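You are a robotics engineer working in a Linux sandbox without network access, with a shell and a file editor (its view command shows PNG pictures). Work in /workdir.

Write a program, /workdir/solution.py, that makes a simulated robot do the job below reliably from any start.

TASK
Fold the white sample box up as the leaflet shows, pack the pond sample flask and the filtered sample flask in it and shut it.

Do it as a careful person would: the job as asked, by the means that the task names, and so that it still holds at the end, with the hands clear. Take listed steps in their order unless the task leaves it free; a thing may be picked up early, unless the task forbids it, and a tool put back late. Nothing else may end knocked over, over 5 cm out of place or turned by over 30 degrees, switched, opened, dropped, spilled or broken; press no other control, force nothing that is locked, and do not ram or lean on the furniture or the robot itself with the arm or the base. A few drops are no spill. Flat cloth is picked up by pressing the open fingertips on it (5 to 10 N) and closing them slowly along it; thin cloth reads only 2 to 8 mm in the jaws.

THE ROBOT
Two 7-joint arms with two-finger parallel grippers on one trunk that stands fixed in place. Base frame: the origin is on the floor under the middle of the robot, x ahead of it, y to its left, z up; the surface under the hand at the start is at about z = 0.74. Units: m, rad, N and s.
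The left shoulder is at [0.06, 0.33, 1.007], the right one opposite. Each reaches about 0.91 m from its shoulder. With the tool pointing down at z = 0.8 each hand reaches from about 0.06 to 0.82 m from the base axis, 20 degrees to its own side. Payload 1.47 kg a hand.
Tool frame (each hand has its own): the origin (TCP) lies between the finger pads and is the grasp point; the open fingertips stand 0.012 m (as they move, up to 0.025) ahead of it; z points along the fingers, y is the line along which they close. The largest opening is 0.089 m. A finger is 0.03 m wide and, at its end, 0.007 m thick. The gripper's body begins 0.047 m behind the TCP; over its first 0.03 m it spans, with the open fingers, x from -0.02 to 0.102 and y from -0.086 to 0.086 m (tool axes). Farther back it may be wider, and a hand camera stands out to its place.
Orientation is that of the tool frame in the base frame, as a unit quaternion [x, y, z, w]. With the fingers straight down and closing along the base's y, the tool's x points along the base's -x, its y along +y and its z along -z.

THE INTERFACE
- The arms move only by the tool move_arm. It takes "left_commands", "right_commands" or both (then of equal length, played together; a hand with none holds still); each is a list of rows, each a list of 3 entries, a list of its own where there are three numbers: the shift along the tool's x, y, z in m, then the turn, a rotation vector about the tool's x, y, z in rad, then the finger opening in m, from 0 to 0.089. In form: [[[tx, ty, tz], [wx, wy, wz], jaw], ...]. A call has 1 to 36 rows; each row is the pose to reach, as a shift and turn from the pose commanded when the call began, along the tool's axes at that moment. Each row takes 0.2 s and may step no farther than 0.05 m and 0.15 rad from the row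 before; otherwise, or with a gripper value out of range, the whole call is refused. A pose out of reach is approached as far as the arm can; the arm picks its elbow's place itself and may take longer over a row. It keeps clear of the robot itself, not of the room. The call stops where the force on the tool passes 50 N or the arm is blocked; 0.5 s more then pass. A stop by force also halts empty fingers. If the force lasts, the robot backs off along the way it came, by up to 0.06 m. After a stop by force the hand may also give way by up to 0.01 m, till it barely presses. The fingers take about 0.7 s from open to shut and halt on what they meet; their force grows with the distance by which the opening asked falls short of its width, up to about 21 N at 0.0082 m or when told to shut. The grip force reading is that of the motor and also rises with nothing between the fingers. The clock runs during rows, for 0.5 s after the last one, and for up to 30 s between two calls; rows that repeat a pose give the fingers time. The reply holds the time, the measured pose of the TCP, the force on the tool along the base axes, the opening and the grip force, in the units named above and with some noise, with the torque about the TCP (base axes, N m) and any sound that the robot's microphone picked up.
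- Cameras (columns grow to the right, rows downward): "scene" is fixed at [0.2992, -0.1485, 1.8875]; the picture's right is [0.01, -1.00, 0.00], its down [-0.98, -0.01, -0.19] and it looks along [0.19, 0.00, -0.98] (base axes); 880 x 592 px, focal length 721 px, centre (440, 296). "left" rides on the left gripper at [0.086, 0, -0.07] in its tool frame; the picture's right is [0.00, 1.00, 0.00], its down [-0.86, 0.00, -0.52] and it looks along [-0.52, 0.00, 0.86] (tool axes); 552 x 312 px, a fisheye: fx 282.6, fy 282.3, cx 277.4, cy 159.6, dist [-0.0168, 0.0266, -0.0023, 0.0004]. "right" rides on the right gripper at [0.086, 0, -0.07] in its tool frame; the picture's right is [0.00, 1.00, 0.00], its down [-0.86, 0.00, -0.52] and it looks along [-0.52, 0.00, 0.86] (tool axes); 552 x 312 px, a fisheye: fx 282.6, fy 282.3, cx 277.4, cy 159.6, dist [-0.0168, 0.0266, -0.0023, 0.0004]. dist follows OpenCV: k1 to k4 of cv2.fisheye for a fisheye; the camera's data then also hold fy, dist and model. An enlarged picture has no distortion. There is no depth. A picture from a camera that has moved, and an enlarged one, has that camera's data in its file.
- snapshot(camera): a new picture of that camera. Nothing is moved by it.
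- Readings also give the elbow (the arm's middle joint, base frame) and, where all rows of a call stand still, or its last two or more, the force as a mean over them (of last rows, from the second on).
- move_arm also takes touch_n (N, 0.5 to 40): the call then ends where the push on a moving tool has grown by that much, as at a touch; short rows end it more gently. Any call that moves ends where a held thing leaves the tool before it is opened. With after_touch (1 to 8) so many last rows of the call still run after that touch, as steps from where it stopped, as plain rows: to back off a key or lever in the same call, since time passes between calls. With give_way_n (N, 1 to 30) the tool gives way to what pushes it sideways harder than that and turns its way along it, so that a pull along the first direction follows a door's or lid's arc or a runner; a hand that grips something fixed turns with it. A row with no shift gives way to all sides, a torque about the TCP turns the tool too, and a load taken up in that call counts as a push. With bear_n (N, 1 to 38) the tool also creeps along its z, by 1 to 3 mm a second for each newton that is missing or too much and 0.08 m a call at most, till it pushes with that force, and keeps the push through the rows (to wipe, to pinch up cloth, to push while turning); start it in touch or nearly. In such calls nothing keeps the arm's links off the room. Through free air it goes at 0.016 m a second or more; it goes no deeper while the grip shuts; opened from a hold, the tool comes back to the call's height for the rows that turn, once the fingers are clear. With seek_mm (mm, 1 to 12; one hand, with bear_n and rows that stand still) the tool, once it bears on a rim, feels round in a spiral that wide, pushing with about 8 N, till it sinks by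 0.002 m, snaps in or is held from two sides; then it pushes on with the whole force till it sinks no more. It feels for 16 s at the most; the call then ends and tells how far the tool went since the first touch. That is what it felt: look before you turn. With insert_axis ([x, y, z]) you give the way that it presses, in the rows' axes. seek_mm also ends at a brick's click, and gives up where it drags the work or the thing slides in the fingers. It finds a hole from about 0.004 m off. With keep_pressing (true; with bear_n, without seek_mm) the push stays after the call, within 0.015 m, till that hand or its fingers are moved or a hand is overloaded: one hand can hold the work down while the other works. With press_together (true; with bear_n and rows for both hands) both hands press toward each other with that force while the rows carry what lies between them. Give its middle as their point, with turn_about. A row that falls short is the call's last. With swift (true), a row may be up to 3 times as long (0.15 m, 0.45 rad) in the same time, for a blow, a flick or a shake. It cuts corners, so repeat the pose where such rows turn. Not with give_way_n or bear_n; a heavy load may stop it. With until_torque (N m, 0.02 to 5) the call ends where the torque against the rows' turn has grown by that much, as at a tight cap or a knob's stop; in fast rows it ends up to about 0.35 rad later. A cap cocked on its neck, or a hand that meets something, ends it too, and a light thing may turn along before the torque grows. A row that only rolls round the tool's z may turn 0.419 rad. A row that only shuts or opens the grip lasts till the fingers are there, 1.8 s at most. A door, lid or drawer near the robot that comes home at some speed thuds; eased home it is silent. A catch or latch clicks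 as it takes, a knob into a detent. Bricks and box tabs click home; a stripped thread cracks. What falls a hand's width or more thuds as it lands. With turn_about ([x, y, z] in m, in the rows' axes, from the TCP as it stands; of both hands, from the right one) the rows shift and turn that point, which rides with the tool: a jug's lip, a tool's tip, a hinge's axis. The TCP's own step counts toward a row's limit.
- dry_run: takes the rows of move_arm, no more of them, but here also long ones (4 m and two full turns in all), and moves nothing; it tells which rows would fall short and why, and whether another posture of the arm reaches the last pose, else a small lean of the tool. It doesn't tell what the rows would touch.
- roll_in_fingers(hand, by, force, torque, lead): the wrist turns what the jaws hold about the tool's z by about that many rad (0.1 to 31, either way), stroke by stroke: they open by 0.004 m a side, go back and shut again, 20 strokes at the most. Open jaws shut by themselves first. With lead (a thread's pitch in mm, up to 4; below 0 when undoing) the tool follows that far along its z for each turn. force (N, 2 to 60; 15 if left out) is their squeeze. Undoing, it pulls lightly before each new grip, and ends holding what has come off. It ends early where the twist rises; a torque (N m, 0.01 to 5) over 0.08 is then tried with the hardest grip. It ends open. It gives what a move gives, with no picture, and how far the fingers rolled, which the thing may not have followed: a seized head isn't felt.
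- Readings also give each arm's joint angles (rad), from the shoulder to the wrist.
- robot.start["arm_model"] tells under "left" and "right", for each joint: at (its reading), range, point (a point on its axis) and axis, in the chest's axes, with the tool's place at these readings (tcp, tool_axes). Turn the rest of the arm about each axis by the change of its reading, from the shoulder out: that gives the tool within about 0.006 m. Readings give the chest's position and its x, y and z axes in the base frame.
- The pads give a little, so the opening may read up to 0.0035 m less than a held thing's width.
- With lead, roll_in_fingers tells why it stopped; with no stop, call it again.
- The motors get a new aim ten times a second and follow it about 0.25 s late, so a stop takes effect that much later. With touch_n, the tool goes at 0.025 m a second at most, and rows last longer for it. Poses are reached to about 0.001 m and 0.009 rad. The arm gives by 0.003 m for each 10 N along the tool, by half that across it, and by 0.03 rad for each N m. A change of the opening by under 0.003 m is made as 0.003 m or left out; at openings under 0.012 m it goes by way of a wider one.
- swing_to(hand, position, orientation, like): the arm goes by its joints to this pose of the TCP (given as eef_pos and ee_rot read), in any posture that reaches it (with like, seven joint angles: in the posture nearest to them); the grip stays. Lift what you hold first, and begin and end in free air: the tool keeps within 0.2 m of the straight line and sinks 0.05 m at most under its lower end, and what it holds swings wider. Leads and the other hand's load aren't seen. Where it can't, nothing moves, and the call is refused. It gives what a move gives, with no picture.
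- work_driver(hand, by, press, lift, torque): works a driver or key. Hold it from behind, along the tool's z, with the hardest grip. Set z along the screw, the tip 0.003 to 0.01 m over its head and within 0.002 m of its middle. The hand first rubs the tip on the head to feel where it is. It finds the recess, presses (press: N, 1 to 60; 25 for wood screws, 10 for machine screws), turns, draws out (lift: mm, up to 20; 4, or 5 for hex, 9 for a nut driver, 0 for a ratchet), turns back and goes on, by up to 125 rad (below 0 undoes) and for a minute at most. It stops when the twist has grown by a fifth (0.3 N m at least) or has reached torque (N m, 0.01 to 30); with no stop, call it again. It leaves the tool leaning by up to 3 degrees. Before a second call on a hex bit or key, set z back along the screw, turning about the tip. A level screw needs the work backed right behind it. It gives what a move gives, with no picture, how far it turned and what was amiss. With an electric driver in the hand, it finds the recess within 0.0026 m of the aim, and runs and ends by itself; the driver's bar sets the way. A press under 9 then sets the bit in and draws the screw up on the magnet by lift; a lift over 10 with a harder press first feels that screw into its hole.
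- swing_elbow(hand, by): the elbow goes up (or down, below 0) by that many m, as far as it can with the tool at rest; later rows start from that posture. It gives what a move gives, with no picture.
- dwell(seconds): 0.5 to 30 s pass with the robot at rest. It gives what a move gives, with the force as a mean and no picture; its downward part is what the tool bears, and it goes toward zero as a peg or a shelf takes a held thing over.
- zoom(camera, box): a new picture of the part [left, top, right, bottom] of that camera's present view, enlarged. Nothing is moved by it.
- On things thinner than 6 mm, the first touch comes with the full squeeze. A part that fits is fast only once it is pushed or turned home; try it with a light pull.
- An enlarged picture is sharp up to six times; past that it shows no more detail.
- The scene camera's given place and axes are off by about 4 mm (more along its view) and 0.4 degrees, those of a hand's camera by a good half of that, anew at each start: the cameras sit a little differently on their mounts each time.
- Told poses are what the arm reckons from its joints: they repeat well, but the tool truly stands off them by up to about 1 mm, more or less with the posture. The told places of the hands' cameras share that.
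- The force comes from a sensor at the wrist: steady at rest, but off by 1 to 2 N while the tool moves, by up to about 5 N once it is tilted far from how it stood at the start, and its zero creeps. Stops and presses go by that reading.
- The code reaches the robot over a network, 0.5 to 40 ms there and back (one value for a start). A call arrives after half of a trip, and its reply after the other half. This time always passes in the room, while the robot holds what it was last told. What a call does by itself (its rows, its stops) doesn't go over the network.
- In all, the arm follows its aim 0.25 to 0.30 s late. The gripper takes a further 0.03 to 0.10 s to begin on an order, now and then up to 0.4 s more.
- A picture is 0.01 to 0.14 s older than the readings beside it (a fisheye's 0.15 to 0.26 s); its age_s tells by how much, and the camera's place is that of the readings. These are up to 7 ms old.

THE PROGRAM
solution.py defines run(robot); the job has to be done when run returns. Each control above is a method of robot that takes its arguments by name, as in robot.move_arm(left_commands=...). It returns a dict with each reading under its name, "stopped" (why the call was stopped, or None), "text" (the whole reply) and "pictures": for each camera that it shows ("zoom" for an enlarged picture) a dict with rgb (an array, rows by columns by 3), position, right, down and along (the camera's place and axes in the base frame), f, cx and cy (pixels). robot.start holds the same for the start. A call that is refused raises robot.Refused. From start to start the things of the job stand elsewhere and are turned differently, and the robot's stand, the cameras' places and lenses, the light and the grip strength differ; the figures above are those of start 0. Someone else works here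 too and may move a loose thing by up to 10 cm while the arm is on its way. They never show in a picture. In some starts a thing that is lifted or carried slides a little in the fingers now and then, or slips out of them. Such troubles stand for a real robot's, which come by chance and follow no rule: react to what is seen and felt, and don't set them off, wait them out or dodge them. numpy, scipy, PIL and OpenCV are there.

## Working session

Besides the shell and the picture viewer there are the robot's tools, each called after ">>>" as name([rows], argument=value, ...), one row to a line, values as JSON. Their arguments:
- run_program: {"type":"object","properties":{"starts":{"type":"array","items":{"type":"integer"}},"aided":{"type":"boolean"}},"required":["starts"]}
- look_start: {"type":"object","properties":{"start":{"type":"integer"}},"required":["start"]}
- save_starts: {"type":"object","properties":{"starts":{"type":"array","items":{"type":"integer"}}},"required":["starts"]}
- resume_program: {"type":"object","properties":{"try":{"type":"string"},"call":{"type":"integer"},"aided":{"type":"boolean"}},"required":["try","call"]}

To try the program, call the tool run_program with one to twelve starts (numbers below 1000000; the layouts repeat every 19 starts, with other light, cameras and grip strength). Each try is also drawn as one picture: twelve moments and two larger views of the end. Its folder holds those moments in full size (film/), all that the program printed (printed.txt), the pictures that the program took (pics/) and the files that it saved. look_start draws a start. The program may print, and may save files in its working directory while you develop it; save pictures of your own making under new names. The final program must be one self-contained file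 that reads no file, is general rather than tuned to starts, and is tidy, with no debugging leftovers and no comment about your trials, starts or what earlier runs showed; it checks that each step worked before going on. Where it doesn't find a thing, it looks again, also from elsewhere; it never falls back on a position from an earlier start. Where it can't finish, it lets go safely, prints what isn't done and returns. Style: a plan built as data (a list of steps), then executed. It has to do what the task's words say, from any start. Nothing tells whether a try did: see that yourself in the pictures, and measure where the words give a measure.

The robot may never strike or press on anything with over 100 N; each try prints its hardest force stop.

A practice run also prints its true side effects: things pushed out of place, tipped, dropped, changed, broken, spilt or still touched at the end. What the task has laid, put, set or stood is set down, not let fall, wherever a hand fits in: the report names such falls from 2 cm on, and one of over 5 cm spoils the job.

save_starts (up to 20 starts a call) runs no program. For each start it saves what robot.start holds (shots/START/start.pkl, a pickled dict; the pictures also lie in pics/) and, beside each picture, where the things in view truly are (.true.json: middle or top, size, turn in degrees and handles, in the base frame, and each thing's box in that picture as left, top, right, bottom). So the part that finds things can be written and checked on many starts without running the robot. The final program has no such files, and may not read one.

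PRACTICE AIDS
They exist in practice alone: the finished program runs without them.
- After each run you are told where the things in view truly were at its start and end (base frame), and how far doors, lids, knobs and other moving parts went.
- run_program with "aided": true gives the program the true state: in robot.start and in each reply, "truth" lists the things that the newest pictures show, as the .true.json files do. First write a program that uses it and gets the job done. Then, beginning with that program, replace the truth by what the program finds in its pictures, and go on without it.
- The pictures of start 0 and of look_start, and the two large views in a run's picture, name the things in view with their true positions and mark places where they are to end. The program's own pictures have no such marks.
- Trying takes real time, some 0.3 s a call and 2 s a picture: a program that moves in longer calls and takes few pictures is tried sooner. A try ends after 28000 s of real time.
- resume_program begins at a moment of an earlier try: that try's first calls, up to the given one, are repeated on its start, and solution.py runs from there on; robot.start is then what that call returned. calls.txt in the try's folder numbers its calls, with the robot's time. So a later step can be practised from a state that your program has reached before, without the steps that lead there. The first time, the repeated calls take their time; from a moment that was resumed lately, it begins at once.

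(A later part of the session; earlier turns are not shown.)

>>> run_program(starts=[2000,2003,2005,2007,2009,2010,2012,2013,2014,2015,2017,2018])

```text
start 2000: the program ran to its end; ended at 1060 s after 552 calls; force stops 2, the hardest at 50 N; side effects: none; picture: runs/079_start2000/film.png
truly, at the start (base frame, m): white sample box middle [0.465, -0.068, 0.741], turned 173.0 degrees; pond sample flask middle [0.42, 0.195, 0.749], turned 11.0 degrees; white sample box inside top [0.465, -0.069, 0.743], turned 173.0 degrees; filtered sample flask middle [0.614, 0.199, 0.749], turned 89.0 degrees; white sample box back wall middle [0.453, -0.168, 0.741], turned to -0.0 degrees (shut 90.0, open 0.0); white sample box right side middle [0.349, -0.054, 0.741], turned to -0.0 degrees (shut 90.0, open 0.0); white sample box right back ear middle [0.338, -0.151, 0.741], turned to 0.0 degrees (shut 90.0, open 0.0); white sample box left side middle [0.58, -0.081, 0.741], turned to -0.0 degrees (shut 90.0, open 0.0); white sample box front wall middle [0.477, 0.033, 0.741], turned to -0.0 degrees (shut 90.0, open 0.0); white sample box left back ear middle [0.569, -0.178, 0.741], turned to 0.0 degrees (shut 90.0, open 0.0); white sample box lid middle [0.442, -0.264, 0.741], turned to 0.0 degrees (shut 90.0, open 0.0); white sample box wall top middle [0.48, 0.066, 0.741], turned to -0.0 degrees (shut 90.0, open 0.0); white sample box right front ear middle [0.361, 0.043, 0.741], turned to -0.0 degrees (shut 90.0, open 0.0); white sample box left front ear middle [0.591, 0.016, 0.741], turned to -0.0 degrees (shut 90.0, open 0.0); white sample box right lid wing middle [0.338, -0.255, 0.741], turned to 0.0 degrees (shut 90.0, open 0.0); white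 sample box left lid wing middle [0.545, -0.279, 0.741], turned to 0.0 degrees (shut 90.0, open 0.0)
truly, at the end (base frame, m): white sample box wall top middle [0.464, -0.005, 0.801], turned to 85.7 degrees (shut 90.0, open 0.0); white sample box lid middle [0.466, -0.079, 0.799], turned to 91.2 degrees (shut 90.0, open 0.0); white sample box lid flap middle [0.464, -0.013, 0.773], turned to 89.0 degrees (shut 90.0, open 0.0); white sample box inner wall middle [0.464, -0.009, 0.772], turned to 93.6 degrees (shut 90.0, open 0.0); white sample box front wall middle [0.464, -0.002, 0.771], turned to 89.5 degrees (shut 90.0, open 0.0); white sample box right lid wing middle [0.383, -0.078, 0.777], turned to 89.3 degrees (shut 90.0, open 0.0); white sample box left side middle [0.552, -0.072, 0.771], turned to 89.3 degrees (shut 90.0, open 0.0); white sample box right side middle [0.379, -0.076, 0.771], turned to 89.3 degrees (shut 90.0, open 0.0); white sample box back wall middle [0.467, -0.145, 0.771], turned to 89.7 degrees (shut 90.0, open 0.0); box leaflet middle [0.817, -0.063, 0.873], turned -100.0 degrees
truly, parts that move: white sample box back wall turns from 90 (shut) to 0 (open) degrees: -0 at the start, -3.4 to 90.4 on the way, 89.7 at the end; white sample box right side turns from 90 (shut) to 0 (open) degrees: -0 at the start, -0.1 to 140.4 on the way, 89.3 at the end; white sample box right back ear turns from 90 (shut) to 0 (open) degrees: 0 at the start, -11.6 to 146.5 on the way, 89.6 at the end; white sample box left side turns from 90 (shut) to 0 (open) degrees: -0 at the start, -0 to 142.4 on the way, 89.3 at the end; white sample box front wall turns from 90 (shut) to 0 (open) degrees: -0 at the start, -0.3 to 90.5 on the way, 89.5 at the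 end; white sample box left back ear turns from 90 (shut) to 0 (open) degrees: 0 at the start, -16.8 to 146.4 on the way, 89.6 at the end; white sample box lid turns from 90 (shut) to 0 (open) degrees: 0 at the start, -0.7 to 91.2 on the way, 91.2 at the end; white sample box wall top turns from 90 (shut) to 0 (open) degrees: -0 at the start, -0.4 to 88.2 on the way, 85.7 at the end
Trying to lift the near wing: a move was cut short (stopped in row 3 (right hand): the force on the tool passed its limit at 50 N (the readings are from after the stop); the commanded pose is now the measured one).
Trying to lift the near wing: a probing move was cut short (stopped in row 7 (right hand): the force on the tool passed its limit at 50 N (the readings are from after the stop); the commanded pose is now the measured one).
The box is folded and shut, with both flasks in it.

start 2003: the program ran to its end; ended at 1044 s after 530 calls; force stops 0; side effects: none; picture: runs/079_start2003/film.png
truly, at the start (base frame, m): white sample box middle [0.537, 0.027, 0.741], turned -168.0 degrees; pond sample flask middle [0.729, 0.17, 0.749], turned -31.0 degrees; white sample box inside top [0.537, 0.025, 0.743], turned -168.0 degrees; filtered sample flask middle [0.769, 0.263, 0.749], turned 21.0 degrees; white sample box right back ear middle [0.443, -0.092, 0.741], turned to 0.0 degrees (shut 90.0, open 0.0); white sample box right side middle [0.423, 0.004, 0.741], turned to -0.0 degrees (shut 90.0, open 0.0); white sample box back wall middle [0.557, -0.072, 0.741], turned to -0.0 degrees (shut 90.0, open 0.0); white sample box right lid wing middle [0.475, -0.19, 0.741], turned to 0.0 degrees (shut 90.0, open 0.0); white sample box lid middle [0.577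, -0.166, 0.741], turned to -0.0 degrees (shut 90.0, open 0.0); white sample box right front ear middle [0.403, 0.099, 0.741], turned to -0.0 degrees (shut 90.0, open 0.0); white sample box front wall middle [0.516, 0.126, 0.741], turned to -0.0 degrees (shut 90.0, open 0.0); white sample box left back ear middle [0.67, -0.045, 0.741], turned to 0.0 degrees (shut 90.0, open 0.0); white sample box left side middle [0.65, 0.051, 0.741], turned to -0.0 degrees (shut 90.0, open 0.0); white sample box wall top middle [0.509, 0.159, 0.741], turned to -0.0 degrees (shut 90.0, open 0.0); white sample box inner wall middle [0.503, 0.19, 0.741], turned to -0.0 degrees (shut 90.0, open 0.0); white sample box lid flap middle [0.595, -0.255, 0.741], turned to -0.0 degrees (shut 90.0, open 0.0)
truly, at the end (base frame, m): white sample box wall top middle [0.503, 0.021, 0.801], turned to 84.9 degrees (shut 90.0, open 0.0); white sample box lid middle [0.503, -0.053, 0.798], turned to 93.1 degrees (shut 90.0, open 0.0); white sample box inner wall middle [0.503, 0.017, 0.772], turned to 94.4 degrees (shut 90.0, open 0.0); white sample box front wall middle [0.503, 0.024, 0.771], turned to 89.5 degrees (shut 90.0, open 0.0); white sample box lid flap middle [0.503, 0.013, 0.77], turned to 86.9 degrees (shut 90.0, open 0.0); white sample box right side middle [0.416, -0.047, 0.771], turned to 89.6 degrees (shut 90.0, open 0.0); white sample box left side middle [0.589, -0.048, 0.771], turned to 89.6 degrees (shut 90.0, open 0.0); white sample box back wall middle [0.502, -0.12, 0.771], turned to 89.2 degrees (shut 90.0, open 0.0)
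truly, parts that move: white sample box right back ear turns from 90 (shut) to 0 (open) degrees: 0 at the start, -10.3 to 146.9 on the way, 89.6 at the end; white sample box right side turns from 90 (shut) to 0 (open) degrees: -0 at the start, -0.2 to 139.8 on the way, 89.6 at the end; white sample box back wall turns from 90 (shut) to 0 (open) degrees: -0 at the start, -4.5 to 90.4 on the way, 89.2 at the end; white sample box right lid wing turns from 90 (shut) to 0 (open) degrees: 0 at the start, -0.2 to 151.1 on the way, 88.8 at the end; white sample box lid turns from 90 (shut) to 0 (open) degrees: -0 at the start, -0.6 to 93.1 on the way, 93.1 at the end; white sample box right front ear turns from 90 (shut) to 0 (open) degrees: -0 at the start, -10.3 to 153.6 on the way, 89.6 at the end; white sample box front wall turns from 90 (shut) to 0 (open) degrees: -0 at the start, -1 to 90.5 on the way, 89.5 at the end; white sample box left back ear turns from 90 (shut) to 0 (open) degrees: 0 at the start, -12.8 to 148 on the way, 89.6 at the end
The box is folded and shut, with both flasks in it.

start 2005: the program ran to its end; ended at 1049 s after 557 calls; force stops 0; side effects: none; picture: runs/079_start2005/film.png
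truly, at the start (base frame, m): white sample box middle [0.524, -0.006, 0.741], turned -163.0 degrees; pond sample flask middle [0.548, 0.328, 0.749], turned -94.0 degrees; white sample box inside top [0.524, -0.007, 0.743], turned -163.0 degrees; filtered sample flask middle [0.714, 0.202, 0.749], turned 174.0 degrees; white sample box right side middle [0.413, -0.04, 0.741], turned to -0.0 degrees (shut 90.0, open 0.0); white sample box right back ear middle [0.441, -0.133, 0.741], turned to 0.0 degrees (shut 90.0, open 0.0); white sample box back wall middle [0.553, -0.103, 0.741], turned to -0.0 degrees (shut 90.0, open 0.0); white sample box right front ear middle [0.384, 0.054, 0.741], turned to -0.0 degrees (shut 90.0, open 0.0); white sample box front wall middle [0.494, 0.091, 0.741], turned to -0.0 degrees (shut 90.0, open 0.0); white sample box right lid wing middle [0.483, -0.228, 0.741], turned to 0.0 degrees (shut 90.0, open 0.0); white sample box wall top middle [0.484, 0.122, 0.741], turned to -0.0 degrees (shut 90.0, open 0.0); white sample box lid middle [0.581, -0.194, 0.741], turned to -0.0 degrees (shut 90.0, open 0.0); white sample box left side middle [0.635, 0.028, 0.741], turned to -0.0 degrees (shut 90.0, open 0.0); white sample box left back ear middle [0.663, -0.065, 0.741], turned to 0.0 degrees (shut 90.0, open 0.0); white sample box inner wall middle [0.475, 0.153, 0.741], turned to -0.0 degrees (shut 90.0, open 0.0); white sample box left front ear middle [0.606, 0.121, 0.741], turned to -0.0 degrees (shut 90.0, open 0.0)
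truly, at the end (base frame, m): white sample box wall top middle [0.501, 0.019, 0.801], turned to 84.7 degrees (shut 90.0, open 0.0); white sample box lid middle [0.501, -0.056, 0.8], turned to 92.2 degrees (shut 90.0, open 0.0); white sample box lid flap middle [0.501, 0.011, 0.775], turned to 87.7 degrees (shut 90.0, open 0.0); white sample box inner wall middle [0.501, 0.015, 0.772], turned to 94.6 degrees (shut 90.0, open 0.0); white sample box front wall middle [0.501, 0.023, 0.771], turned to 89.5 degrees (shut 90.0, open 0.0); white sample box right lid wing middle [0.419, -0.053, 0.778], turned to 89.1 degrees (shut 90.0, open 0.0); white sample box right side middle [0.414, -0.049, 0.771], turned to 89.3 degrees (shut 90.0, open 0.0); white sample box left side middle [0.588, -0.049, 0.771], turned to 89.3 degrees (shut 90.0, open 0.0); white sample box back wall middle [0.501, -0.122, 0.771], turned to 87.9 degrees (shut 90.0, open 0.0)
truly, parts that move: white sample box right side turns from 90 (shut) to 0 (open) degrees: -0 at the start, -0.2 to 140.1 on the way, 89.3 at the end; white sample box right back ear turns from 90 (shut) to 0 (open) degrees: 0 at the start, -11 to 146.7 on the way, 89.5 at the end; white sample box back wall turns from 90 (shut) to 0 (open) degrees: -0 at the start, -1.2 to 90.4 on the way, 87.9 at the end; white sample box right front ear turns from 90 (shut) to 0 (open) degrees: -0 at the start, -11 to 145.8 on the way, 89.6 at the end; white sample box front wall turns from 90 (shut) to 0 (open) degrees: -0 at the start, -0.5 to 90.5 on the way, 89.5 at the end; white sample box right lid wing turns from 90 (shut) to 0 (open) degrees: 0 at the start, -0.3 to 150.6 on the way, 89.1 at the end; white sample box wall top turns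 from 90 (shut) to 0 (open) degrees: -0 at the start, -0.5 to 86.9 on the way, 84.7 at the end; white sample box lid turns from 90 (shut) to 0 (open) degrees: -0 at the start, -0.7 to 92.2 on the way, 92.2 at the end
The box is folded and shut, with both flasks in it.

start 2007: the program ran to its end; ended at 1004 s after 525 calls; force stops 0; side effects: none; picture: runs/079_start2007/film.png
truly, at the start (base frame, m): white sample box middle [0.579, -0.062, 0.741], turned 170.0 degrees; pond sample flask middle [0.435, 0.165, 0.749], turned 178.0 degrees; white sample box inside top [0.578, -0.064, 0.743], turned 170.0 degrees; filtered sample flask middle [0.638, 0.207, 0.749], turned 169.0 degrees; white sample box right back ear middle [0.447, -0.137, 0.741], turned to 0.0 degrees (shut 90.0, open 0.0); white sample box right lid wing middle [0.44, -0.241, 0.741], turned to 0.0 degrees (shut 90.0, open 0.0); white sample box right front ear middle [0.482, 0.055, 0.741], turned to -0.0 degrees (shut 90.0, open 0.0); white sample box inner wall middle [0.609, 0.102, 0.741], turned to -0.0 degrees (shut 90.0, open 0.0); white sample box right side middle [0.464, -0.041, 0.741], turned to -0.0 degrees (shut 90.0, open 0.0); white sample box wall top middle [0.603, 0.07, 0.741], turned to -0.0 degrees (shut 90.0, open 0.0); white sample box back wall middle [0.56, -0.162, 0.741], turned to -0.0 degrees (shut 90.0, open 0.0); white sample box lid middle [0.543, -0.256, 0.741], turned to 0.0 degrees (shut 90.0, open 0.0); white sample box front wall middle [0.597, 0.037, 0.741], turned to -0.0 degrees (shut 90.0, open 0.0); white sample box lid flap middle [0.526, -0.346, 0.741], turned to -0.0 degrees (shut 90.0, open 0.0); white sample box left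 lid wing middle [0.645, -0.278, 0.741], turned to 0.0 degrees (shut 90.0, open 0.0); white sample box left back ear middle [0.675, -0.179, 0.741], turned to 0.0 degrees (shut 90.0, open 0.0)
truly, at the end (base frame, m): white sample box wall top middle [0.45, -0.011, 0.801], turned to 84.7 degrees (shut 90.0, open 0.0); white sample box lid middle [0.449, -0.087, 0.8], turned to 92.4 degrees (shut 90.0, open 0.0); white sample box lid flap middle [0.45, -0.019, 0.775], turned to 87.4 degrees (shut 90.0, open 0.0); white sample box inner wall middle [0.45, -0.015, 0.772], turned to 94.6 degrees (shut 90.0, open 0.0); white sample box front wall middle [0.45, -0.008, 0.771], turned to 89.5 degrees (shut 90.0, open 0.0); white sample box right lid wing middle [0.367, -0.082, 0.778], turned to 89.2 degrees (shut 90.0, open 0.0); white sample box right side middle [0.362, -0.078, 0.771], turned to 89.3 degrees (shut 90.0, open 0.0); white sample box left side middle [0.536, -0.081, 0.771], turned to 89.4 degrees (shut 90.0, open 0.0); white sample box back wall middle [0.448, -0.152, 0.771], turned to 87.9 degrees (shut 90.0, open 0.0); box leaflet middle [0.865, -0.256, 0.873], turned -99.0 degrees
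truly, parts that move: white sample box right back ear turns from 90 (shut) to 0 (open) degrees: 0 at the start, -13.8 to 147.4 on the way, 89.5 at the end; white sample box right lid wing turns from 90 (shut) to 0 (open) degrees: 0 at the start, -0.2 to 150.6 on the way, 89.2 at the end; white sample box right front ear turns from 90 (shut) to 0 (open) degrees: -0 at the start, -13.8 to 146.6 on the way, 89.6 at the end; white sample box inner wall turns from 90 (shut) to 0 (open) degrees: -0 at the start, -0 to 126.2 on the way, 94.6 at the end; white sample box right side turns from 90 (shut) to 0 (open) degrees: -0 at the start, -0.1 to 141.5 on the way, 89.3 at the end; white sample box wall top turns from 90 (shut) to 0 (open) degrees: -0 at the start, -0.6 to 87.2 on the way, 84.7 at the end; white sample box back wall turns from 90 (shut) to 0 (open) degrees: -0 at the start, -2.7 to 90.4 on the way, 87.9 at the end; white sample box lid turns from 90 (shut) to 0 (open) degrees: 0 at the start, -0.6 to 92.4 on the way, 92.4 at the end
The box is folded and shut, with both flasks in it.

start 2009: the program ran to its end; ended at 1089 s after 572 calls; force stops 0; side effects: none; picture: runs/079_start2009/film.png
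truly, at the start (base frame, m): white sample box middle [0.482, -0.246, 0.741], turned 153.0 degrees; pond sample flask middle [0.409, 0.017, 0.749], turned -120.0 degrees; white sample box inside top [0.481, -0.247, 0.743], turned 153.0 degrees; filtered sample flask middle [0.572, 0.055, 0.749], turned 87.0 degrees; white sample box left lid wing middle [0.484, -0.472, 0.741], turned to 0.0 degrees (shut 90.0, open 0.0); white sample box left back ear middle [0.541, -0.385, 0.741], turned to 0.0 degrees (shut 90.0, open 0.0); white sample box lid middle [0.393, -0.422, 0.741], turned to 0.0 degrees (shut 90.0, open 0.0); white sample box back wall middle [0.436, -0.336, 0.741], turned to -0.0 degrees (shut 90.0, open 0.0); white sample box lid flap middle [0.352, -0.503, 0.741], turned to -0.0 degrees (shut 90.0, open 0.0); white sample box left side middle [0.586, -0.298, 0.741], turned to -0.0 degrees (shut 90.0, open 0.0); white sample box right front ear middle [0.423, -0.106, 0.741], turned to -0.0 degrees (shut 90.0, open 0.0); white sample box right lid wing middle [0.299, -0.378, 0.741], turned to 0.0 degrees (shut 90.0, open 0.0); white sample box inner wall middle [0.557, -0.097, 0.741], turned to -0.0 degrees (shut 90.0, open 0.0); white sample box right back ear middle [0.335, -0.28, 0.741], turned to 0.0 degrees (shut 90.0, open 0.0); white sample box wall top middle [0.543, -0.126, 0.741], turned to -0.0 degrees (shut 90.0, open 0.0); white sample box front wall middle [0.528, -0.155, 0.741], turned to -0.0 degrees (shut 90.0, open 0.0)
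truly, at the end (base frame, m): white sample box wall top middle [0.46, -0.011, 0.801], turned to 84.4 degrees (shut 90.0, open 0.0); white sample box lid middle [0.459, -0.086, 0.802], turned to 91.1 degrees (shut 90.0, open 0.0); white sample box lid flap middle [0.46, -0.019, 0.778], turned to 88.6 degrees (shut 90.0, open 0.0); white sample box inner wall middle [0.46, -0.014, 0.772], turned to 94.8 degrees (shut 90.0, open 0.0); white sample box front wall middle [0.461, -0.007, 0.771], turned to 89.5 degrees (shut 90.0, open 0.0); white sample box right lid wing middle [0.377, -0.081, 0.78], turned to 89.2 degrees (shut 90.0, open 0.0); white sample box right side middle [0.372, -0.077, 0.771], turned to 89.3 degrees (shut 90.0, open 0.0); white sample box left side middle [0.546, -0.081, 0.771], turned to 89.3 degrees (shut 90.0, open 0.0); white sample box back wall middle [0.457, -0.152, 0.771], turned to 87.8 degrees (shut 90.0, open 0.0); box leaflet middle [0.771, -0.247, 0.873], turned -83.0 degrees
truly, parts that move: white sample box left lid wing turns from 90 (shut) to 0 (open) degrees: 0 at the start, 0 to 156.2 on the way, 93 at the end; white sample box left back ear turns from 90 (shut) to 0 (open) degrees: 0 at the start, -12.2 to 146 on the way, 89.5 at the end; white sample box lid turns from 90 (shut) to 0 (open) degrees: 0 at the start, -0.6 to 91.3 on the way, 91.1 at the end; white sample box back wall turns from 90 (shut) to 0 (open) degrees: -0 at the start, -1.2 to 90.4 on the way, 87.8 at the end; white sample box lid flap turns from 90 (shut) to 0 (open) degrees: -0 at the start, -0 to 112.8 on the way, 88.6 at the end; white sample box left side turns from 90 (shut) to 0 (open) degrees: -0 at the start, -0 to 140.7 on the way, 89.3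 at the end; white sample box right front ear turns from 90 (shut) to 0 (open) degrees: -0 at the start, -12.3 to 145.7 on the way, 89.6 at the end; white sample box right lid wing turns from 90 (shut) to 0 (open) degrees: 0 at the start, 0 to 150 on the way, 89.2 at the end
The box is folded and shut, with both flasks in it.

start 2010: the program ran to its end; ended at 1088 s after 579 calls; force stops 1, the hardest at 50 N; side effects: none; picture: runs/079_start2010/film.png
truly, at the start (base frame, m): white sample box middle [0.538, -0.154, 0.741], turned 119.0 degrees; pond sample flask middle [0.417, 0.073, 0.749], turned 74.0 degrees; white sample box inside top [0.537, -0.155, 0.743], turned 119.0 degrees; filtered sample flask middle [0.535, 0.161, 0.749], turned 107.0 degrees; white sample box back wall middle [0.45, -0.203, 0.741], turned to -0.0 degrees (shut 90.0, open 0.0); white sample box lid middle [0.366, -0.25, 0.741], turned to -0.0 degrees (shut 90.0, open 0.0); white sample box left back ear middle [0.509, -0.303, 0.741], turned to 0.0 degrees (shut 90.0, open 0.0); white sample box left lid wing middle [0.414, -0.342, 0.741], turned to 0.0 degrees (shut 90.0, open 0.0); white sample box right back ear middle [0.397, -0.1, 0.741], turned to 0.0 degrees (shut 90.0, open 0.0); white sample box left side middle [0.595, -0.255, 0.741], turned to -0.0 degrees (shut 90.0, open 0.0); white sample box right lid wing middle [0.312, -0.16, 0.741], turned to 0.0 degrees (shut 90.0, open 0.0); white sample box lid flap middle [0.286, -0.294, 0.741], turned to -0.0 degrees (shut 90.0, open 0.0); white sample box right side middle [0.482, -0.052, 0.741], turned to -0.0 degrees (shut 90.0, open 0.0); white sample box right front ear middle [0.567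, -0.005, 0.741], turned to -0.0 degrees (shut 90.0, open 0.0); white sample box front wall middle [0.627, -0.105, 0.741], turned to -0.0 degrees (shut 90.0, open 0.0); white sample box left front ear middle [0.68, -0.208, 0.741], turned to -0.0 degrees (shut 90.0, open 0.0)
truly, at the end (base frame, m): white sample box wall top middle [0.44, 0.007, 0.801], turned to 85.4 degrees (shut 90.0, open 0.0); white sample box lid middle [0.439, -0.069, 0.8], turned to 92.9 degrees (shut 90.0, open 0.0); white sample box lid flap middle [0.44, -0.002, 0.774], turned to 87.0 degrees (shut 90.0, open 0.0); white sample box inner wall middle [0.44, 0.003, 0.772], turned to 93.9 degrees (shut 90.0, open 0.0); white sample box front wall middle [0.44, 0.01, 0.771], turned to 89.5 degrees (shut 90.0, open 0.0); white sample box right lid wing middle [0.357, -0.065, 0.777], turned to 89.3 degrees (shut 90.0, open 0.0); white sample box right side middle [0.352, -0.061, 0.771], turned to 89.5 degrees (shut 90.0, open 0.0); white sample box left side middle [0.526, -0.063, 0.771], turned to 89.5 degrees (shut 90.0, open 0.0); white sample box back wall middle [0.439, -0.135, 0.771], turned to 87.9 degrees (shut 90.0, open 0.0)
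truly, parts that move: white sample box back wall turns from 90 (shut) to 0 (open) degrees: -0 at the start, -1.3 to 90.4 on the way, 87.9 at the end; white sample box lid turns from 90 (shut) to 0 (open) degrees: -0 at the start, -0.5 to 92.9 on the way, 92.9 at the end; white sample box left back ear turns from 90 (shut) to 0 (open) degrees: 0 at the start, -16.3 to 146.8 on the way, 89.5 at the end; white sample box left lid wing turns from 90 (shut) to 0 (open) degrees: 0 at the start, 0 to 155.8 on the way, 92.7 at the end; white sample box right back ear turns from 90 (shut) to 0 (open) degrees: 0 at the start, -12.9 to 146 on the way, 89.5 at the end; white sample box left side turns from 90 (shut) to 0 (open) degrees: -0 at the start, -0.1 to 142.2 on the way, 89.5 at the end; white sample box right lid wing turns from 90 (shut) to 0 (open) degrees: 0 at the start, -0.3 to 151 on the way, 89.3 at the end; white sample box lid flap turns from 90 (shut) to 0 (open) degrees: -0 at the start, -0 to 114.1 on the way, 87 at the end
Trying to lift the lid: a move was cut short (stopped in row 2 (left hand): the force on the tool passed its limit at 50 N (the readings are from after the stop); the commanded pose is now the measured one).
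The box is folded and shut, with both flasks in it.

start 2012: the program ran to its end; ended at 1030 s after 524 calls; force stops 0; side effects: none; picture: runs/079_start2012/film.png
truly, at the start (base frame, m): white sample box middle [0.529, -0.062, 0.741], turned -172.0 degrees; pond sample flask middle [0.551, 0.222, 0.749], turned -119.0 degrees; white sample box inside top [0.529, -0.063, 0.743], turned -172.0 degrees; filtered sample flask middle [0.663, 0.163, 0.749], turned -19.0 degrees; white sample box right back ear middle [0.427, -0.174, 0.741], turned to 0.0 degrees (shut 90.0, open 0.0); white sample box right side middle [0.414, -0.077, 0.741], turned to -0.0 degrees (shut 90.0, open 0.0); white sample box inner wall middle [0.506, 0.103, 0.741], turned to -0.0 degrees (shut 90.0, open 0.0); white sample box right lid wing middle [0.453, -0.275, 0.741], turned to 0.0 degrees (shut 90.0, open 0.0); white sample box back wall middle [0.543, -0.162, 0.741], turned to -0.0 degrees (shut 90.0, open 0.0); white sample box wall top middle [0.511, 0.071, 0.741], turned to -0.0 degrees (shut 90.0, open 0.0); white sample box lid middle [0.556, -0.257, 0.741], turned to -0.0 degrees (shut 90.0, open 0.0); white sample box front wall middle [0.515, 0.039, 0.741], turned to -0.0 degrees (shut 90.0, open 0.0); white sample box right front ear middle [0.401, 0.019, 0.741], turned to -0.0 degrees (shut 90.0, open 0.0); white sample box left front ear middle [0.63, 0.051, 0.741], turned to -0.0 degrees (shut 90.0, open 0.0); white sample box left back ear middle [0.657, -0.143, 0.741], turned to 0.0 degrees (shut 90.0, open 0.0); white sample box lid flap middle [0.568, -0.347, 0.741], turned to -0.0 degrees (shut 90.0, open 0.0)
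truly, at the end (base frame, m): white sample box wall top middle [0.45, -0.006, 0.801], turned to 84.8 degrees (shut 90.0, open 0.0); white sample box lid middle [0.449, -0.082, 0.8], turned to 92.6 degrees (shut 90.0, open 0.0); white sample box lid flap middle [0.45, -0.015, 0.774], turned to 87.3 degrees (shut 90.0, open 0.0); white sample box inner wall middle [0.45, -0.01, 0.772], turned to 94.5 degrees (shut 90.0, open 0.0); white sample box front wall middle [0.45, -0.003, 0.771], turned to 89.5 degrees (shut 90.0, open 0.0); white sample box right lid wing middle [0.367, -0.078, 0.778], turned to 89.5 degrees (shut 90.0, open 0.0); white sample box right side middle [0.362, -0.074, 0.771], turned to 89.4 degrees (shut 90.0, open 0.0); white sample box left side middle [0.536, -0.076, 0.771], turned to 89.4 degrees (shut 90.0, open 0.0); white sample box back wall middle [0.449, -0.148, 0.771], turned to 87.9 degrees (shut 90.0, open 0.0)
truly, parts that move: white sample box right back ear turns from 90 (shut) to 0 (open) degrees: 0 at the start, -10.5 to 147.4 on the way, 89.5 at the end; white sample box right side turns from 90 (shut) to 0 (open) degrees: -0 at the start, -0.1 to 139.9 on the way, 89.4 at the end; white sample box inner wall turns from 90 (shut) to 0 (open) degrees: -0 at the start, -0 to 124.3 on the way, 94.5 at the end; white sample box right lid wing turns from 90 (shut) to 0 (open) degrees: 0 at the start, -0.3 to 152 on the way, 89.5 at the end; white sample box back wall turns from 90 (shut) to 0 (open) degrees: -0 at the start, -1.4 to 90.4 on the way, 87.9 at the end; white sample box wall top turns from 90 (shut) to 0 (open) degrees: -0 at the start, -0.5 to 87.6 on the way, 84.8 at the end; white sample box lid turns from 90 (shut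) to 0 (open) degrees: -0 at the start, -0.6 to 92.6 on the way, 92.6 at the end; white sample box front wall turns from 90 (shut) to 0 (open) degrees: -0 at the start, -1.1 to 90.5 on the way, 89.5 at the end
The box is folded and shut, with both flasks in it.

start 2013: the program ran to its end; ended at 1124 s after 573 calls; force stops 1, the hardest at 50 N; side effects: none; picture: runs/079_start2013/film.png
truly, at the start (base frame, m): white sample box middle [0.616, -0.218, 0.741], turned -177.0 degrees; pond sample flask middle [0.501, 0.155, 0.749], turned -98.0 degrees; white sample box inside top [0.616, -0.22, 0.743], turned -177.0 degrees; filtered sample flask middle [0.7, 0.105, 0.749], turned 33.0 degrees; white sample box right side middle [0.5, -0.225, 0.741], turned to -0.0 degrees (shut 90.0, open 0.0); white sample box right back ear middle [0.506, -0.322, 0.741], turned to 0.0 degrees (shut 90.0, open 0.0); white sample box right front ear middle [0.495, -0.127, 0.741], turned to -0.0 degrees (shut 90.0, open 0.0); white sample box right lid wing middle [0.524, -0.425, 0.741], turned to 0.0 degrees (shut 90.0, open 0.0); white sample box back wall middle [0.622, -0.32, 0.741], turned to -0.0 degrees (shut 90.0, open 0.0); white sample box front wall middle [0.611, -0.117, 0.741], turned to -0.0 degrees (shut 90.0, open 0.0); white sample box lid middle [0.627, -0.415, 0.741], turned to 0.0 degrees (shut 90.0, open 0.0); white sample box wall top middle [0.609, -0.084, 0.741], turned to -0.0 degrees (shut 90.0, open 0.0); white sample box inner wall middle [0.607, -0.052, 0.741], turned to -0.0 degrees (shut 90.0, open 0.0); white sample box left side middle [0.732, -0.212, 0.741], turned to -0.0 degrees (shut 90.0, open 0.0); white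 sample box left back ear middle [0.738, -0.309, 0.741], turned to 0.0 degrees (shut 90.0, open 0.0); white sample box lid flap middle [0.632, -0.507, 0.741], turned to -0.0 degrees (shut 90.0, open 0.0)
truly, at the end (base frame, m): white sample box wall top middle [0.491, 0.033, 0.801], turned to 86.2 degrees (shut 90.0, open 0.0); white sample box lid middle [0.491, -0.043, 0.801], turned to 92.0 degrees (shut 90.0, open 0.0); white sample box lid flap middle [0.491, 0.025, 0.776], turned to 87.8 degrees (shut 90.0, open 0.0); white sample box inner wall middle [0.491, 0.029, 0.772], turned to 93.1 degrees (shut 90.0, open 0.0); white sample box front wall middle [0.491, 0.036, 0.771], turned to 89.5 degrees (shut 90.0, open 0.0); white sample box right lid wing middle [0.408, -0.039, 0.779], turned to 88.9 degrees (shut 90.0, open 0.0); white sample box right side middle [0.404, -0.035, 0.771], turned to 89.3 degrees (shut 90.0, open 0.0); white sample box left side middle [0.577, -0.036, 0.771], turned to 89.6 degrees (shut 90.0, open 0.0); white sample box back wall middle [0.491, -0.108, 0.771], turned to 87.8 degrees (shut 90.0, open 0.0)
truly, parts that move: white sample box right side turns from 90 (shut) to 0 (open) degrees: -0 at the start, -0.1 to 139.9 on the way, 89.3 at the end; white sample box right back ear turns from 90 (shut) to 0 (open) degrees: 0 at the start, -10.5 to 146.6 on the way, 89.5 at the end; white sample box right front ear turns from 90 (shut) to 0 (open) degrees: -0 at the start, -10.6 to 144.5 on the way, 89.6 at the end; white sample box right lid wing turns from 90 (shut) to 0 (open) degrees: 0 at the start, -0.3 to 150.6 on the way, 88.9 at the end; white sample box back wall turns from 90 (shut) to 0 (open) degrees: -0 at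 the start, -1.2 to 90.4 on the way, 87.8 at the end; white sample box front wall turns from 90 (shut) to 0 (open) degrees: -0 at the start, -0.2 to 90.5 on the way, 89.5 at the end; white sample box lid turns from 90 (shut) to 0 (open) degrees: 0 at the start, -0.7 to 92 on the way, 92 at the end; white sample box wall top turns from 90 (shut) to 0 (open) degrees: -0 at the start, -0.5 to 88.5 on the way, 86.2 at the end
Trying to lift the lid: a move was cut short (stopped in row 2 (left hand): the force on the tool passed its limit at 50 N (the readings are from after the stop); the commanded pose is now the measured one).
The box is folded and shut, with both flasks in it.

start 2014: the program ran to its end; ended at 1030 s after 534 calls; force stops 0; side effects: none; picture: runs/079_start2014/film.png
truly, at the start (base frame, m): white sample box middle [0.472, -0.168, 0.741], turned -164.0 degrees; pond sample flask middle [0.606, 0.139, 0.749], turned -68.0 degrees; white sample box inside top [0.473, -0.17, 0.743], turned -164.0 degrees; filtered sample flask middle [0.662, -0.021, 0.749], turned 106.0 degrees; white sample box lid middle [0.526, -0.358, 0.741], turned to -0.0 degrees (shut 90.0, open 0.0); white sample box inner wall middle [0.427, -0.008, 0.741], turned to -0.0 degrees (shut 90.0, open 0.0); white sample box right lid wing middle [0.426, -0.389, 0.741], turned to 0.0 degrees (shut 90.0, open 0.0); white sample box back wall middle [0.5, -0.266, 0.741], turned to -0.0 degrees (shut 90.0, open 0.0); white sample box lid flap middle [0.55, -0.446, 0.741], turned to -0.0 degrees (shut 90.0, open 0.0); white sample box left lid wing middle [0.627, -0.333, 0.741], turned to 0.0 degrees (shut 90.0, open 0.0); white sample box wall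 top middle [0.436, -0.039, 0.741], turned to -0.0 degrees (shut 90.0, open 0.0); white sample box right back ear middle [0.387, -0.294, 0.741], turned to 0.0 degrees (shut 90.0, open 0.0); white sample box left back ear middle [0.61, -0.231, 0.741], turned to 0.0 degrees (shut 90.0, open 0.0); white sample box front wall middle [0.445, -0.071, 0.741], turned to -0.0 degrees (shut 90.0, open 0.0); white sample box left front ear middle [0.557, -0.043, 0.741], turned to -0.0 degrees (shut 90.0, open 0.0); white sample box right side middle [0.36, -0.2, 0.741], turned to -0.0 degrees (shut 90.0, open 0.0)
truly, at the end (base frame, m): white sample box middle [0.45, -0.078, 0.741], turned 179.0 degrees; white sample box wall top middle [0.451, -0.01, 0.801], turned to 85.6 degrees (shut 90.0, open 0.0); white sample box lid middle [0.45, -0.085, 0.8], turned to 92.6 degrees (shut 90.0, open 0.0); white sample box lid flap middle [0.451, -0.018, 0.774], turned to 87.3 degrees (shut 90.0, open 0.0); white sample box inner wall middle [0.451, -0.013, 0.772], turned to 93.6 degrees (shut 90.0, open 0.0); white sample box front wall middle [0.451, -0.006, 0.771], turned to 89.5 degrees (shut 90.0, open 0.0); white sample box right lid wing middle [0.368, -0.081, 0.778], turned to 89.4 degrees (shut 90.0, open 0.0); white sample box right side middle [0.363, -0.077, 0.771], turned to 89.4 degrees (shut 90.0, open 0.0); white sample box left side middle [0.537, -0.079, 0.771], turned to 89.5 degrees (shut 90.0, open 0.0); white sample box back wall middle [0.449, -0.151, 0.771], turned to 87.9 degrees (shut 90.0, open 0.0)
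truly, parts that move: white sample box lid turns from 90 (shut) to 0 (open) degrees: -0 at the start, -0.6 to 92.6 on the way, 92.6 at the end; white sample box inner wall turns from 90 (shut) to 0 (open) degrees: -0 at the start, -0 to 124.4 on the way, 93.6 at the end; white sample box right lid wing turns from 90 (shut) to 0 (open) degrees: 0 at the start, -0.3 to 151 on the way, 89.4 at the end; white sample box back wall turns from 90 (shut) to 0 (open) degrees: -0 at the start, -1.2 to 90.4 on the way, 87.9 at the end; white sample box lid flap turns from 90 (shut) to 0 (open) degrees: -0 at the start, -0 to 113.2 on the way, 87.3 at the end; white sample box left lid wing turns from 90 (shut) to 0 (open) degrees: 0 at the start, 0 to 156.9 on the way, 93.1 at the end; white sample box wall top turns from 90 (shut) to 0 (open) degrees: -0 at the start, -0.5 to 87.7 on the way, 85.6 at the end; white sample box right back ear turns from 90 (shut) to 0 (open) degrees: 0 at the start, -11.7 to 146.2 on the way, 89.5 at the end
The box is folded and shut, with both flasks in it.

start 2015: the program ran to its end; ended at 1064 s after 537 calls; force stops 1, the hardest at 50 N; side effects: none; picture: runs/079_start2015/film.png
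truly, at the start (base frame, m): white sample box middle [0.579, -0.028, 0.741], turned 144.0 degrees; pond sample flask middle [0.485, 0.226, 0.749], turned 130.0 degrees; white sample box inside top [0.578, -0.03, 0.743], turned 144.0 degrees; filtered sample flask middle [0.749, 0.177, 0.749], turned -43.0 degrees; white sample box left back ear middle [0.616, -0.175, 0.741], turned to 0.0 degrees (shut 90.0, open 0.0); white sample box left side middle [0.673, -0.096, 0.741], turned to -0.0 degrees (shut 90.0, open 0.0); white sample box left lid wing middle [0.547, -0.252, 0.741], turned to 0.0 degrees (shut 90.0, open 0.0); white sample box back wall middle [0.52, -0.111, 0.741], turned to -0.0 degrees (shut 90.0, open 0.0); white sample box lid middle [0.464, -0.189, 0.741], turned to -0.0 degrees (shut 90.0, open 0.0); white sample box left front ear middle [0.73, -0.016, 0.741], turned to -0.0 degrees (shut 90.0, open 0.0); box leaflet middle [0.923, -0.121, 0.873], turned -90.0 degrees; white sample box lid flap middle [0.411, -0.263, 0.741], turned to -0.0 degrees (shut 90.0, open 0.0); white sample box front wall middle [0.638, 0.054, 0.741], turned to -0.0 degrees (shut 90.0, open 0.0); white sample box right back ear middle [0.428, -0.04, 0.741], turned to 0.0 degrees (shut 90.0, open 0.0); white sample box right lid wing middle [0.378, -0.131, 0.741], turned to 0.0 degrees (shut 90.0, open 0.0); white sample box wall top middle [0.657, 0.081, 0.741], turned to -0.0 degrees (shut 90.0, open 0.0)
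truly, at the end (base frame, m): white sample box middle [0.499, -0.05, 0.741], turned 179.0 degrees; white sample box wall top middle [0.501, 0.019, 0.801], turned to 85.8 degrees (shut 90.0, open 0.0); white sample box lid middle [0.499, -0.057, 0.8], turned to 92.2 degrees (shut 90.0, open 0.0); white sample box lid flap middle [0.501, 0.01, 0.775], turned to 87.6 degrees (shut 90.0, open 0.0); white sample box inner wall middle [0.501, 0.015, 0.772], turned to 93.5 degrees (shut 90.0, open 0.0); white sample box front wall middle [0.501, 0.022, 0.771], turned to 89.5 degrees (shut 90.0, open 0.0); white sample box right lid wing middle [0.417, -0.052, 0.778], turned to 88.6 degrees (shut 90.0, open 0.0); white sample box right side middle [0.412, -0.048, 0.771], turned to 89.3 degrees (shut 90.0, open 0.0); white sample box left side middle [0.586, -0.052, 0.771], turned to 89.3 degrees (shut 90.0, open 0.0); white sample box back wall middle [0.498, -0.122, 0.771], turned to 87.9 degrees (shut 90.0, open 0.0)
truly, parts that move: white sample box left back ear turns from 90 (shut) to 0 (open) degrees: 0 at the start, -12.2 to 154.4 on the way, 89.4 at the end; white sample box left side turns from 90 (shut) to 0 (open) degrees: -0 at the start, -0 to 140.7 on the way, 89.3 at the end; white sample box left lid wing turns from 90 (shut) to 0 (open) degrees: 0 at the start, 0 to 154.9 on the way, 92 at the end; white sample box back wall turns from 90 (shut) to 0 (open) degrees: -0 at the start, -1.8 to 90.5 on the way, 87.9 at the end; white sample box lid turns from 90 (shut) to 0 (open) degrees: -0 at the start, -0.6 to 92.2 on the way, 92.2 at the end; white sample box left front ear turns from 90 (shut) to 0 (open) degrees: -0 at the start, -12.2 to 153.3 on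 the way, 89.6 at the end; white sample box lid flap turns from 90 (shut) to 0 (open) degrees: -0 at the start, -0 to 112.6 on the way, 87.6 at the end; white sample box front wall turns from 90 (shut) to 0 (open) degrees: -0 at the start, -3.4 to 90.5 on the way, 89.5 at the end
Trying to fold up the far side: a move was cut short (stopped in row 2 (left hand): the force on the tool passed its limit at 50 N (the readings are from after the stop); the commanded pose is now the measured one).
The box is folded and shut, with both flasks in it.

start 2017: the program ran to its end; ended at 1039 s after 550 calls; force stops 0; side effects: none; picture: runs/079_start2017/film.png
truly, at the start (base frame, m): white sample box middle [0.537, -0.103, 0.741], turned 142.0 degrees; pond sample flask middle [0.625, 0.149, 0.749], turned -161.0 degrees; white sample box inside top [0.536, -0.105, 0.743], turned 142.0 degrees; filtered sample flask middle [0.412, 0.081, 0.749], turned 90.0 degrees; white sample box back wall middle [0.474, -0.183, 0.741], turned to -0.0 degrees (shut 90.0, open 0.0); white sample box right front ear middle [0.506, 0.045, 0.741], turned to -0.0 degrees (shut 90.0, open 0.0); white sample box lid middle [0.415, -0.259, 0.741], turned to -0.0 degrees (shut 90.0, open 0.0); white sample box right back ear middle [0.385, -0.109, 0.741], turned to 0.0 degrees (shut 90.0, open 0.0); white sample box right lid wing middle [0.331, -0.197, 0.741], turned to 0.0 degrees (shut 90.0, open 0.0); white sample box right side middle [0.445, -0.032, 0.741], turned to -0.0 degrees (shut 90.0, open 0.0); white sample box left back ear middle [0.568, -0.252, 0.741], turned to 0.0 degrees (shut 90.0, open 0.0); white sample box left lid wing middle [0.495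, -0.325, 0.741], turned to 0.0 degrees (shut 90.0, open 0.0); white sample box lid flap middle [0.358, -0.33, 0.741], turned to -0.0 degrees (shut 90.0, open 0.0); white sample box wall top middle [0.619, 0.002, 0.741], turned to -0.0 degrees (shut 90.0, open 0.0); white sample box front wall middle [0.599, -0.024, 0.741], turned to -0.0 degrees (shut 90.0, open 0.0); white sample box left side middle [0.628, -0.175, 0.741], turned to -0.0 degrees (shut 90.0, open 0.0)
truly, at the end (base frame, m): white sample box wall top middle [0.45, -0.01, 0.801], turned to 86.6 degrees (shut 90.0, open 0.0); white sample box lid middle [0.448, -0.085, 0.8], turned to 92.5 degrees (shut 90.0, open 0.0); white sample box lid flap middle [0.45, -0.018, 0.775], turned to 87.3 degrees (shut 90.0, open 0.0); white sample box inner wall middle [0.45, -0.014, 0.772], turned to 92.7 degrees (shut 90.0, open 0.0); white sample box front wall middle [0.45, -0.006, 0.771], turned to 89.5 degrees (shut 90.0, open 0.0); white sample box right side middle [0.362, -0.076, 0.771], turned to 89.3 degrees (shut 90.0, open 0.0); white sample box left side middle [0.535, -0.08, 0.771], turned to 89.3 degrees (shut 90.0, open 0.0); white sample box back wall middle [0.447, -0.151, 0.771], turned to 87.9 degrees (shut 90.0, open 0.0)
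truly, parts that move: white sample box back wall turns from 90 (shut) to 0 (open) degrees: -0 at the start, -1.5 to 90.4 on the way, 87.9 at the end; white sample box right front ear turns from 90 (shut) to 0 (open) degrees: -0 at the start, -11.3 to 145.9 on the way, 89.6 at the end; white sample box lid turns from 90 (shut) to 0 (open) degrees: -0 at the start, -0.6 to 92.5 on the way, 92.5 at the end; white sample box right back ear turns from 90 (shut) to 0 (open) degrees: 0 at the start, -11.3 to 153.2 on the way, 89.6 at the end; white sample box right lid wing turns from 90 (shut) to 0 (open) degrees: 0 at the start, -0.3 to 149.8 on the way, 89.1 at the end; white sample box right side turns from 90 (shut) to 0 (open) degrees: -0 at the start, -0.1 to 140.3 on the way, 89.3 at the end; white sample box left back ear turns from 90 (shut) to 0 (open) degrees: 0 at the start, -14.5 to 145 on the way, 89.5 at the end; white sample box left lid wing turns from 90 (shut) to 0 (open) degrees: 0 at the start, 0 to 156.3 on the way, 93 at the end
The box is folded and shut, with both flasks in it.

start 2018: the program ran to its end; ended at 1043 s after 548 calls; force stops 0; side effects: none; picture: runs/079_start2018/film.png
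truly, at the start (base frame, m): white sample box middle [0.599, -0.134, 0.741], turned 170.0 degrees; pond sample flask middle [0.425, 0.187, 0.749], turned -114.0 degrees; white sample box inside top [0.599, -0.135, 0.743], turned 170.0 degrees; filtered sample flask middle [0.431, 0.067, 0.749], turned -102.0 degrees; white sample box right back ear middle [0.468, -0.209, 0.741], turned to 0.0 degrees (shut 90.0, open 0.0); white sample box right lid wing middle [0.462, -0.313, 0.741], turned to 0.0 degrees (shut 90.0, open 0.0); white sample box right side middle [0.485, -0.113, 0.741], turned to -0.0 degrees (shut 90.0, open 0.0); white sample box right front ear middle [0.502, -0.017, 0.741], turned to -0.0 degrees (shut 90.0, open 0.0); white sample box back wall middle [0.582, -0.233, 0.741], turned to -0.0 degrees (shut 90.0, open 0.0); white sample box lid middle [0.565, -0.328, 0.741], turned to 0.0 degrees (shut 90.0, open 0.0); white sample box inner wall middle [0.629, 0.03, 0.741], turned to -0.0 degrees (shut 90.0, open 0.0); white sample box wall top middle [0.623, -0.002, 0.741], turned to -0.0 degrees (shut 90.0, open 0.0); white sample box lid flap middle [0.549, -0.418, 0.741], turned to -0.0 degrees (shut 90.0, open 0.0); white sample box front wall middle [0.617, -0.034, 0.741], turned to -0.0 degrees (shut 90.0, open 0.0); white sample box left lid wing middle [0.667, -0.349, 0.741], turned to 0.0 degrees (shut 90.0, open 0.0); white sample box left back ear middle [0.696, -0.25, 0.741], turned to 0.0 degrees (shut 90.0, open 0.0)
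truly, at the end (base frame, m): white sample box wall top middle [0.46, -0.009, 0.801], turned to 84.1 degrees (shut 90.0, open 0.0); white sample box lid middle [0.459, -0.085, 0.8], turned to 92.1 degrees (shut 90.0, open 0.0); white sample box lid flap middle [0.46, -0.018, 0.776], turned to 87.7 degrees (shut 90.0, open 0.0); white sample box inner wall middle [0.46, -0.013, 0.772], turned to 95.2 degrees (shut 90.0, open 0.0); white sample box front wall middle [0.46, -0.006, 0.771], turned to 89.6 degrees (shut 90.0, open 0.0); white sample box right lid wing middle [0.377, -0.081, 0.778], turned to 89.2 degrees (shut 90.0, open 0.0); white sample box right side middle [0.373, -0.077, 0.771], turned to 89.3 degrees (shut 90.0, open 0.0); white sample box left side middle [0.546, -0.079, 0.771], turned to 89.6 degrees (shut 90.0, open 0.0); white sample box back wall middle [0.459, -0.151, 0.771], turned to 87.8 degrees (shut 90.0, open 0.0); box leaflet middle [0.862, -0.125, 0.873], turned -91.0 degrees
truly, parts that move: white sample box right back ear turns from 90 (shut) to 0 (open) degrees: 0 at the start, -13.4 to 146.4 on the way, 89.5 at the end; white sample box right lid wing turns from 90 (shut) to 0 (open) degrees: 0 at the start, 0 to 151.8 on the way, 89.2 at the end; white sample box right side turns from 90 (shut) to 0 (open) degrees: -0 at the start, -0.1 to 141.3 on the way, 89.3 at the end; white sample box right front ear turns from 90 (shut) to 0 (open) degrees: -0 at the start, -13.4 to 145.3 on the way, 89.6 at the end; white sample box back wall turns from 90 (shut) to 0 (open) degrees: -0 at the start, -1.2 to 90.4 on the way, 87.8 at the end; white sample box lid turns from 90 (shut) to 0 (open) degrees: 0 at the start, -0.5 to 92.1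 on the way, 92.1 at the end; white sample box inner wall turns from 90 (shut) to 0 (open) degrees: -0 at the start, -0 to 124.1 on the way, 95.2 at the end; white sample box wall top turns from 90 (shut) to 0 (open) degrees: -0 at the start, -0.6 to 86.6 on the way, 84.1 at the end
The box is folded and shut, with both flasks in it.
```

```bash
cd /workdir; for s in 2000 2010 2013 2015; do echo "== $s"; grep -B1 -A3 "stop:" runs/079_start$s/trace.txt | grep -v Trying | sed 's/the force on.*measured one//' | cut -c1-330; done; echo; for d in runs/079_*; do echo $d $(grep -o "#[0-9]* .*@" $d/trace.txt | sed 's/#[0-9]* //; s/ @//' | uniq -c | awk '$1>1' | tr -s ' ' | tr '\n' ';'); done
```

```text
== 2000
[633s] #42 fold up the flap @0.448,-0.062,181 FL=65
   [654s] stop: ['right'] stopped in row 3 (right hand):  [([0.855, 0.902, 0.028, 1.405, 0.504, 0.538, 0.478], [0.4942, -0.2426, 0.7667], [-0.1, 2.2, 3.1]), ([-0.01, -0.232, 0.264, 3.002, 0.166, 0.377, 1.644], [0.3086, -0.2795, 0.7647], [-0.2, -1.3, 0.3])]
      L (13,0.3|1,2|-0)(12,0.2|4,7|-0)(9,0.4|4,9|-0)
[666s] #44 lift the near wing @0.453,-0.064,181 RW=10
   [677s] stop: ['right'] stopped in row 7 (right hand):  [([0.709, 0.918, 0.216, 1.403, 0.206, 0.524, 0.677], [0.4977, -0.2396, 0.767], [0.0, 0.9, 0.7]), ([-0.049, -0.23, 0.29, 3.0, 0.18, 0.37, 1.609], [0.311, -0.2827, 0.7648], [-0.2, -1.3, 0.0])]
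      L 
[689s] #46 lift the near wing @0.455,-0.061,182 
== 2010
[854s] #56 fold up the far wing @0.447,-0.073,180 LW=92
   [869s] stop: ['right'] stopped in row 2 (left hand):  [([0.129, 0.639, 0.63, 1.981, -0.403, 0.522, 2.536], [0.4633, -0.0656, 0.7698], [-0.4, 0.6, 1.8]), ([-0.119, -0.079, 0.007, 2.754, 0.85, 0.726, 0.744], [0.3623, -0.2833, 0.7907], [1.1, 0.6, 0.2])]
[878s] #58 lift the lid @0.445,-0.075,180 
[898s] #60 lift the lid @0.437,-0.059,180 
== 2013
[873s] #52 fold up the far wing @0.496,-0.044,180 RBE=88 LW=93
   [888s] stop: ['right'] stopped in row 2 (left hand):  [([-0.01, 0.73, 0.707, 1.878, -0.496, 0.613, 2.498], [0.5123, -0.0356, 0.7696], [-1.0, 0.5, 2.9]), ([-0.386, 0.051, 0.379, 2.608, 0.869, 0.686, 0.834], [0.4121, -0.2544, 0.7915], [-0.4, 0.4, 0.0])]
[898s] #54 lift the lid @0.494,-0.046,180 
[920s] #56 lift the lid @0.486,-0.032,180 
== 2015
[173s] #22 lift the far side @0.501,-0.163,180 LS=24
   [186s] stop: ['left'] stopped in row 2 (left hand):  [([0.709, 0.651, 0.154, 1.833, 0.442, 0.408, 1.997], [0.4584, -0.1572, 0.7716], [-0.1, 0.2, 1.8]), ([-0.138, 0.819, 0.468, 1.522, -0.428, 0.906, 2.047], [0.6671, -0.192, 0.7697], [-0.2, -0.2, 0.0])]
[196s] #24 fold up the far side @0.501,-0.165,180 
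   !! hands 12 mm apart at 17/18

runs/079_start2000 2 find the box and the table; 3 lift the near wing;
runs/079_start2003 2 find the box and the table;
runs/079_start2005 2 find the box and the table; 2 lift the far side;
runs/079_start2007 2 find the box and the table;
runs/079_start2009 2 find the box and the table; 2 lay the flasks out of the ;
runs/079_start2010 2 find the box and the table; 3 lift the lid;
runs/079_start2012 2 find the box and the table;
runs/079_start2013 2 find the box and the table; 2 lift the far side; 3 lift the lid;
runs/079_start2014 2 find the box and the table;
runs/079_start2015 2 find the box and the table; 2 fold up the far side;
runs/079_start2017 2 find the box and the table;
runs/079_start2018 2 find the box and the table;
```

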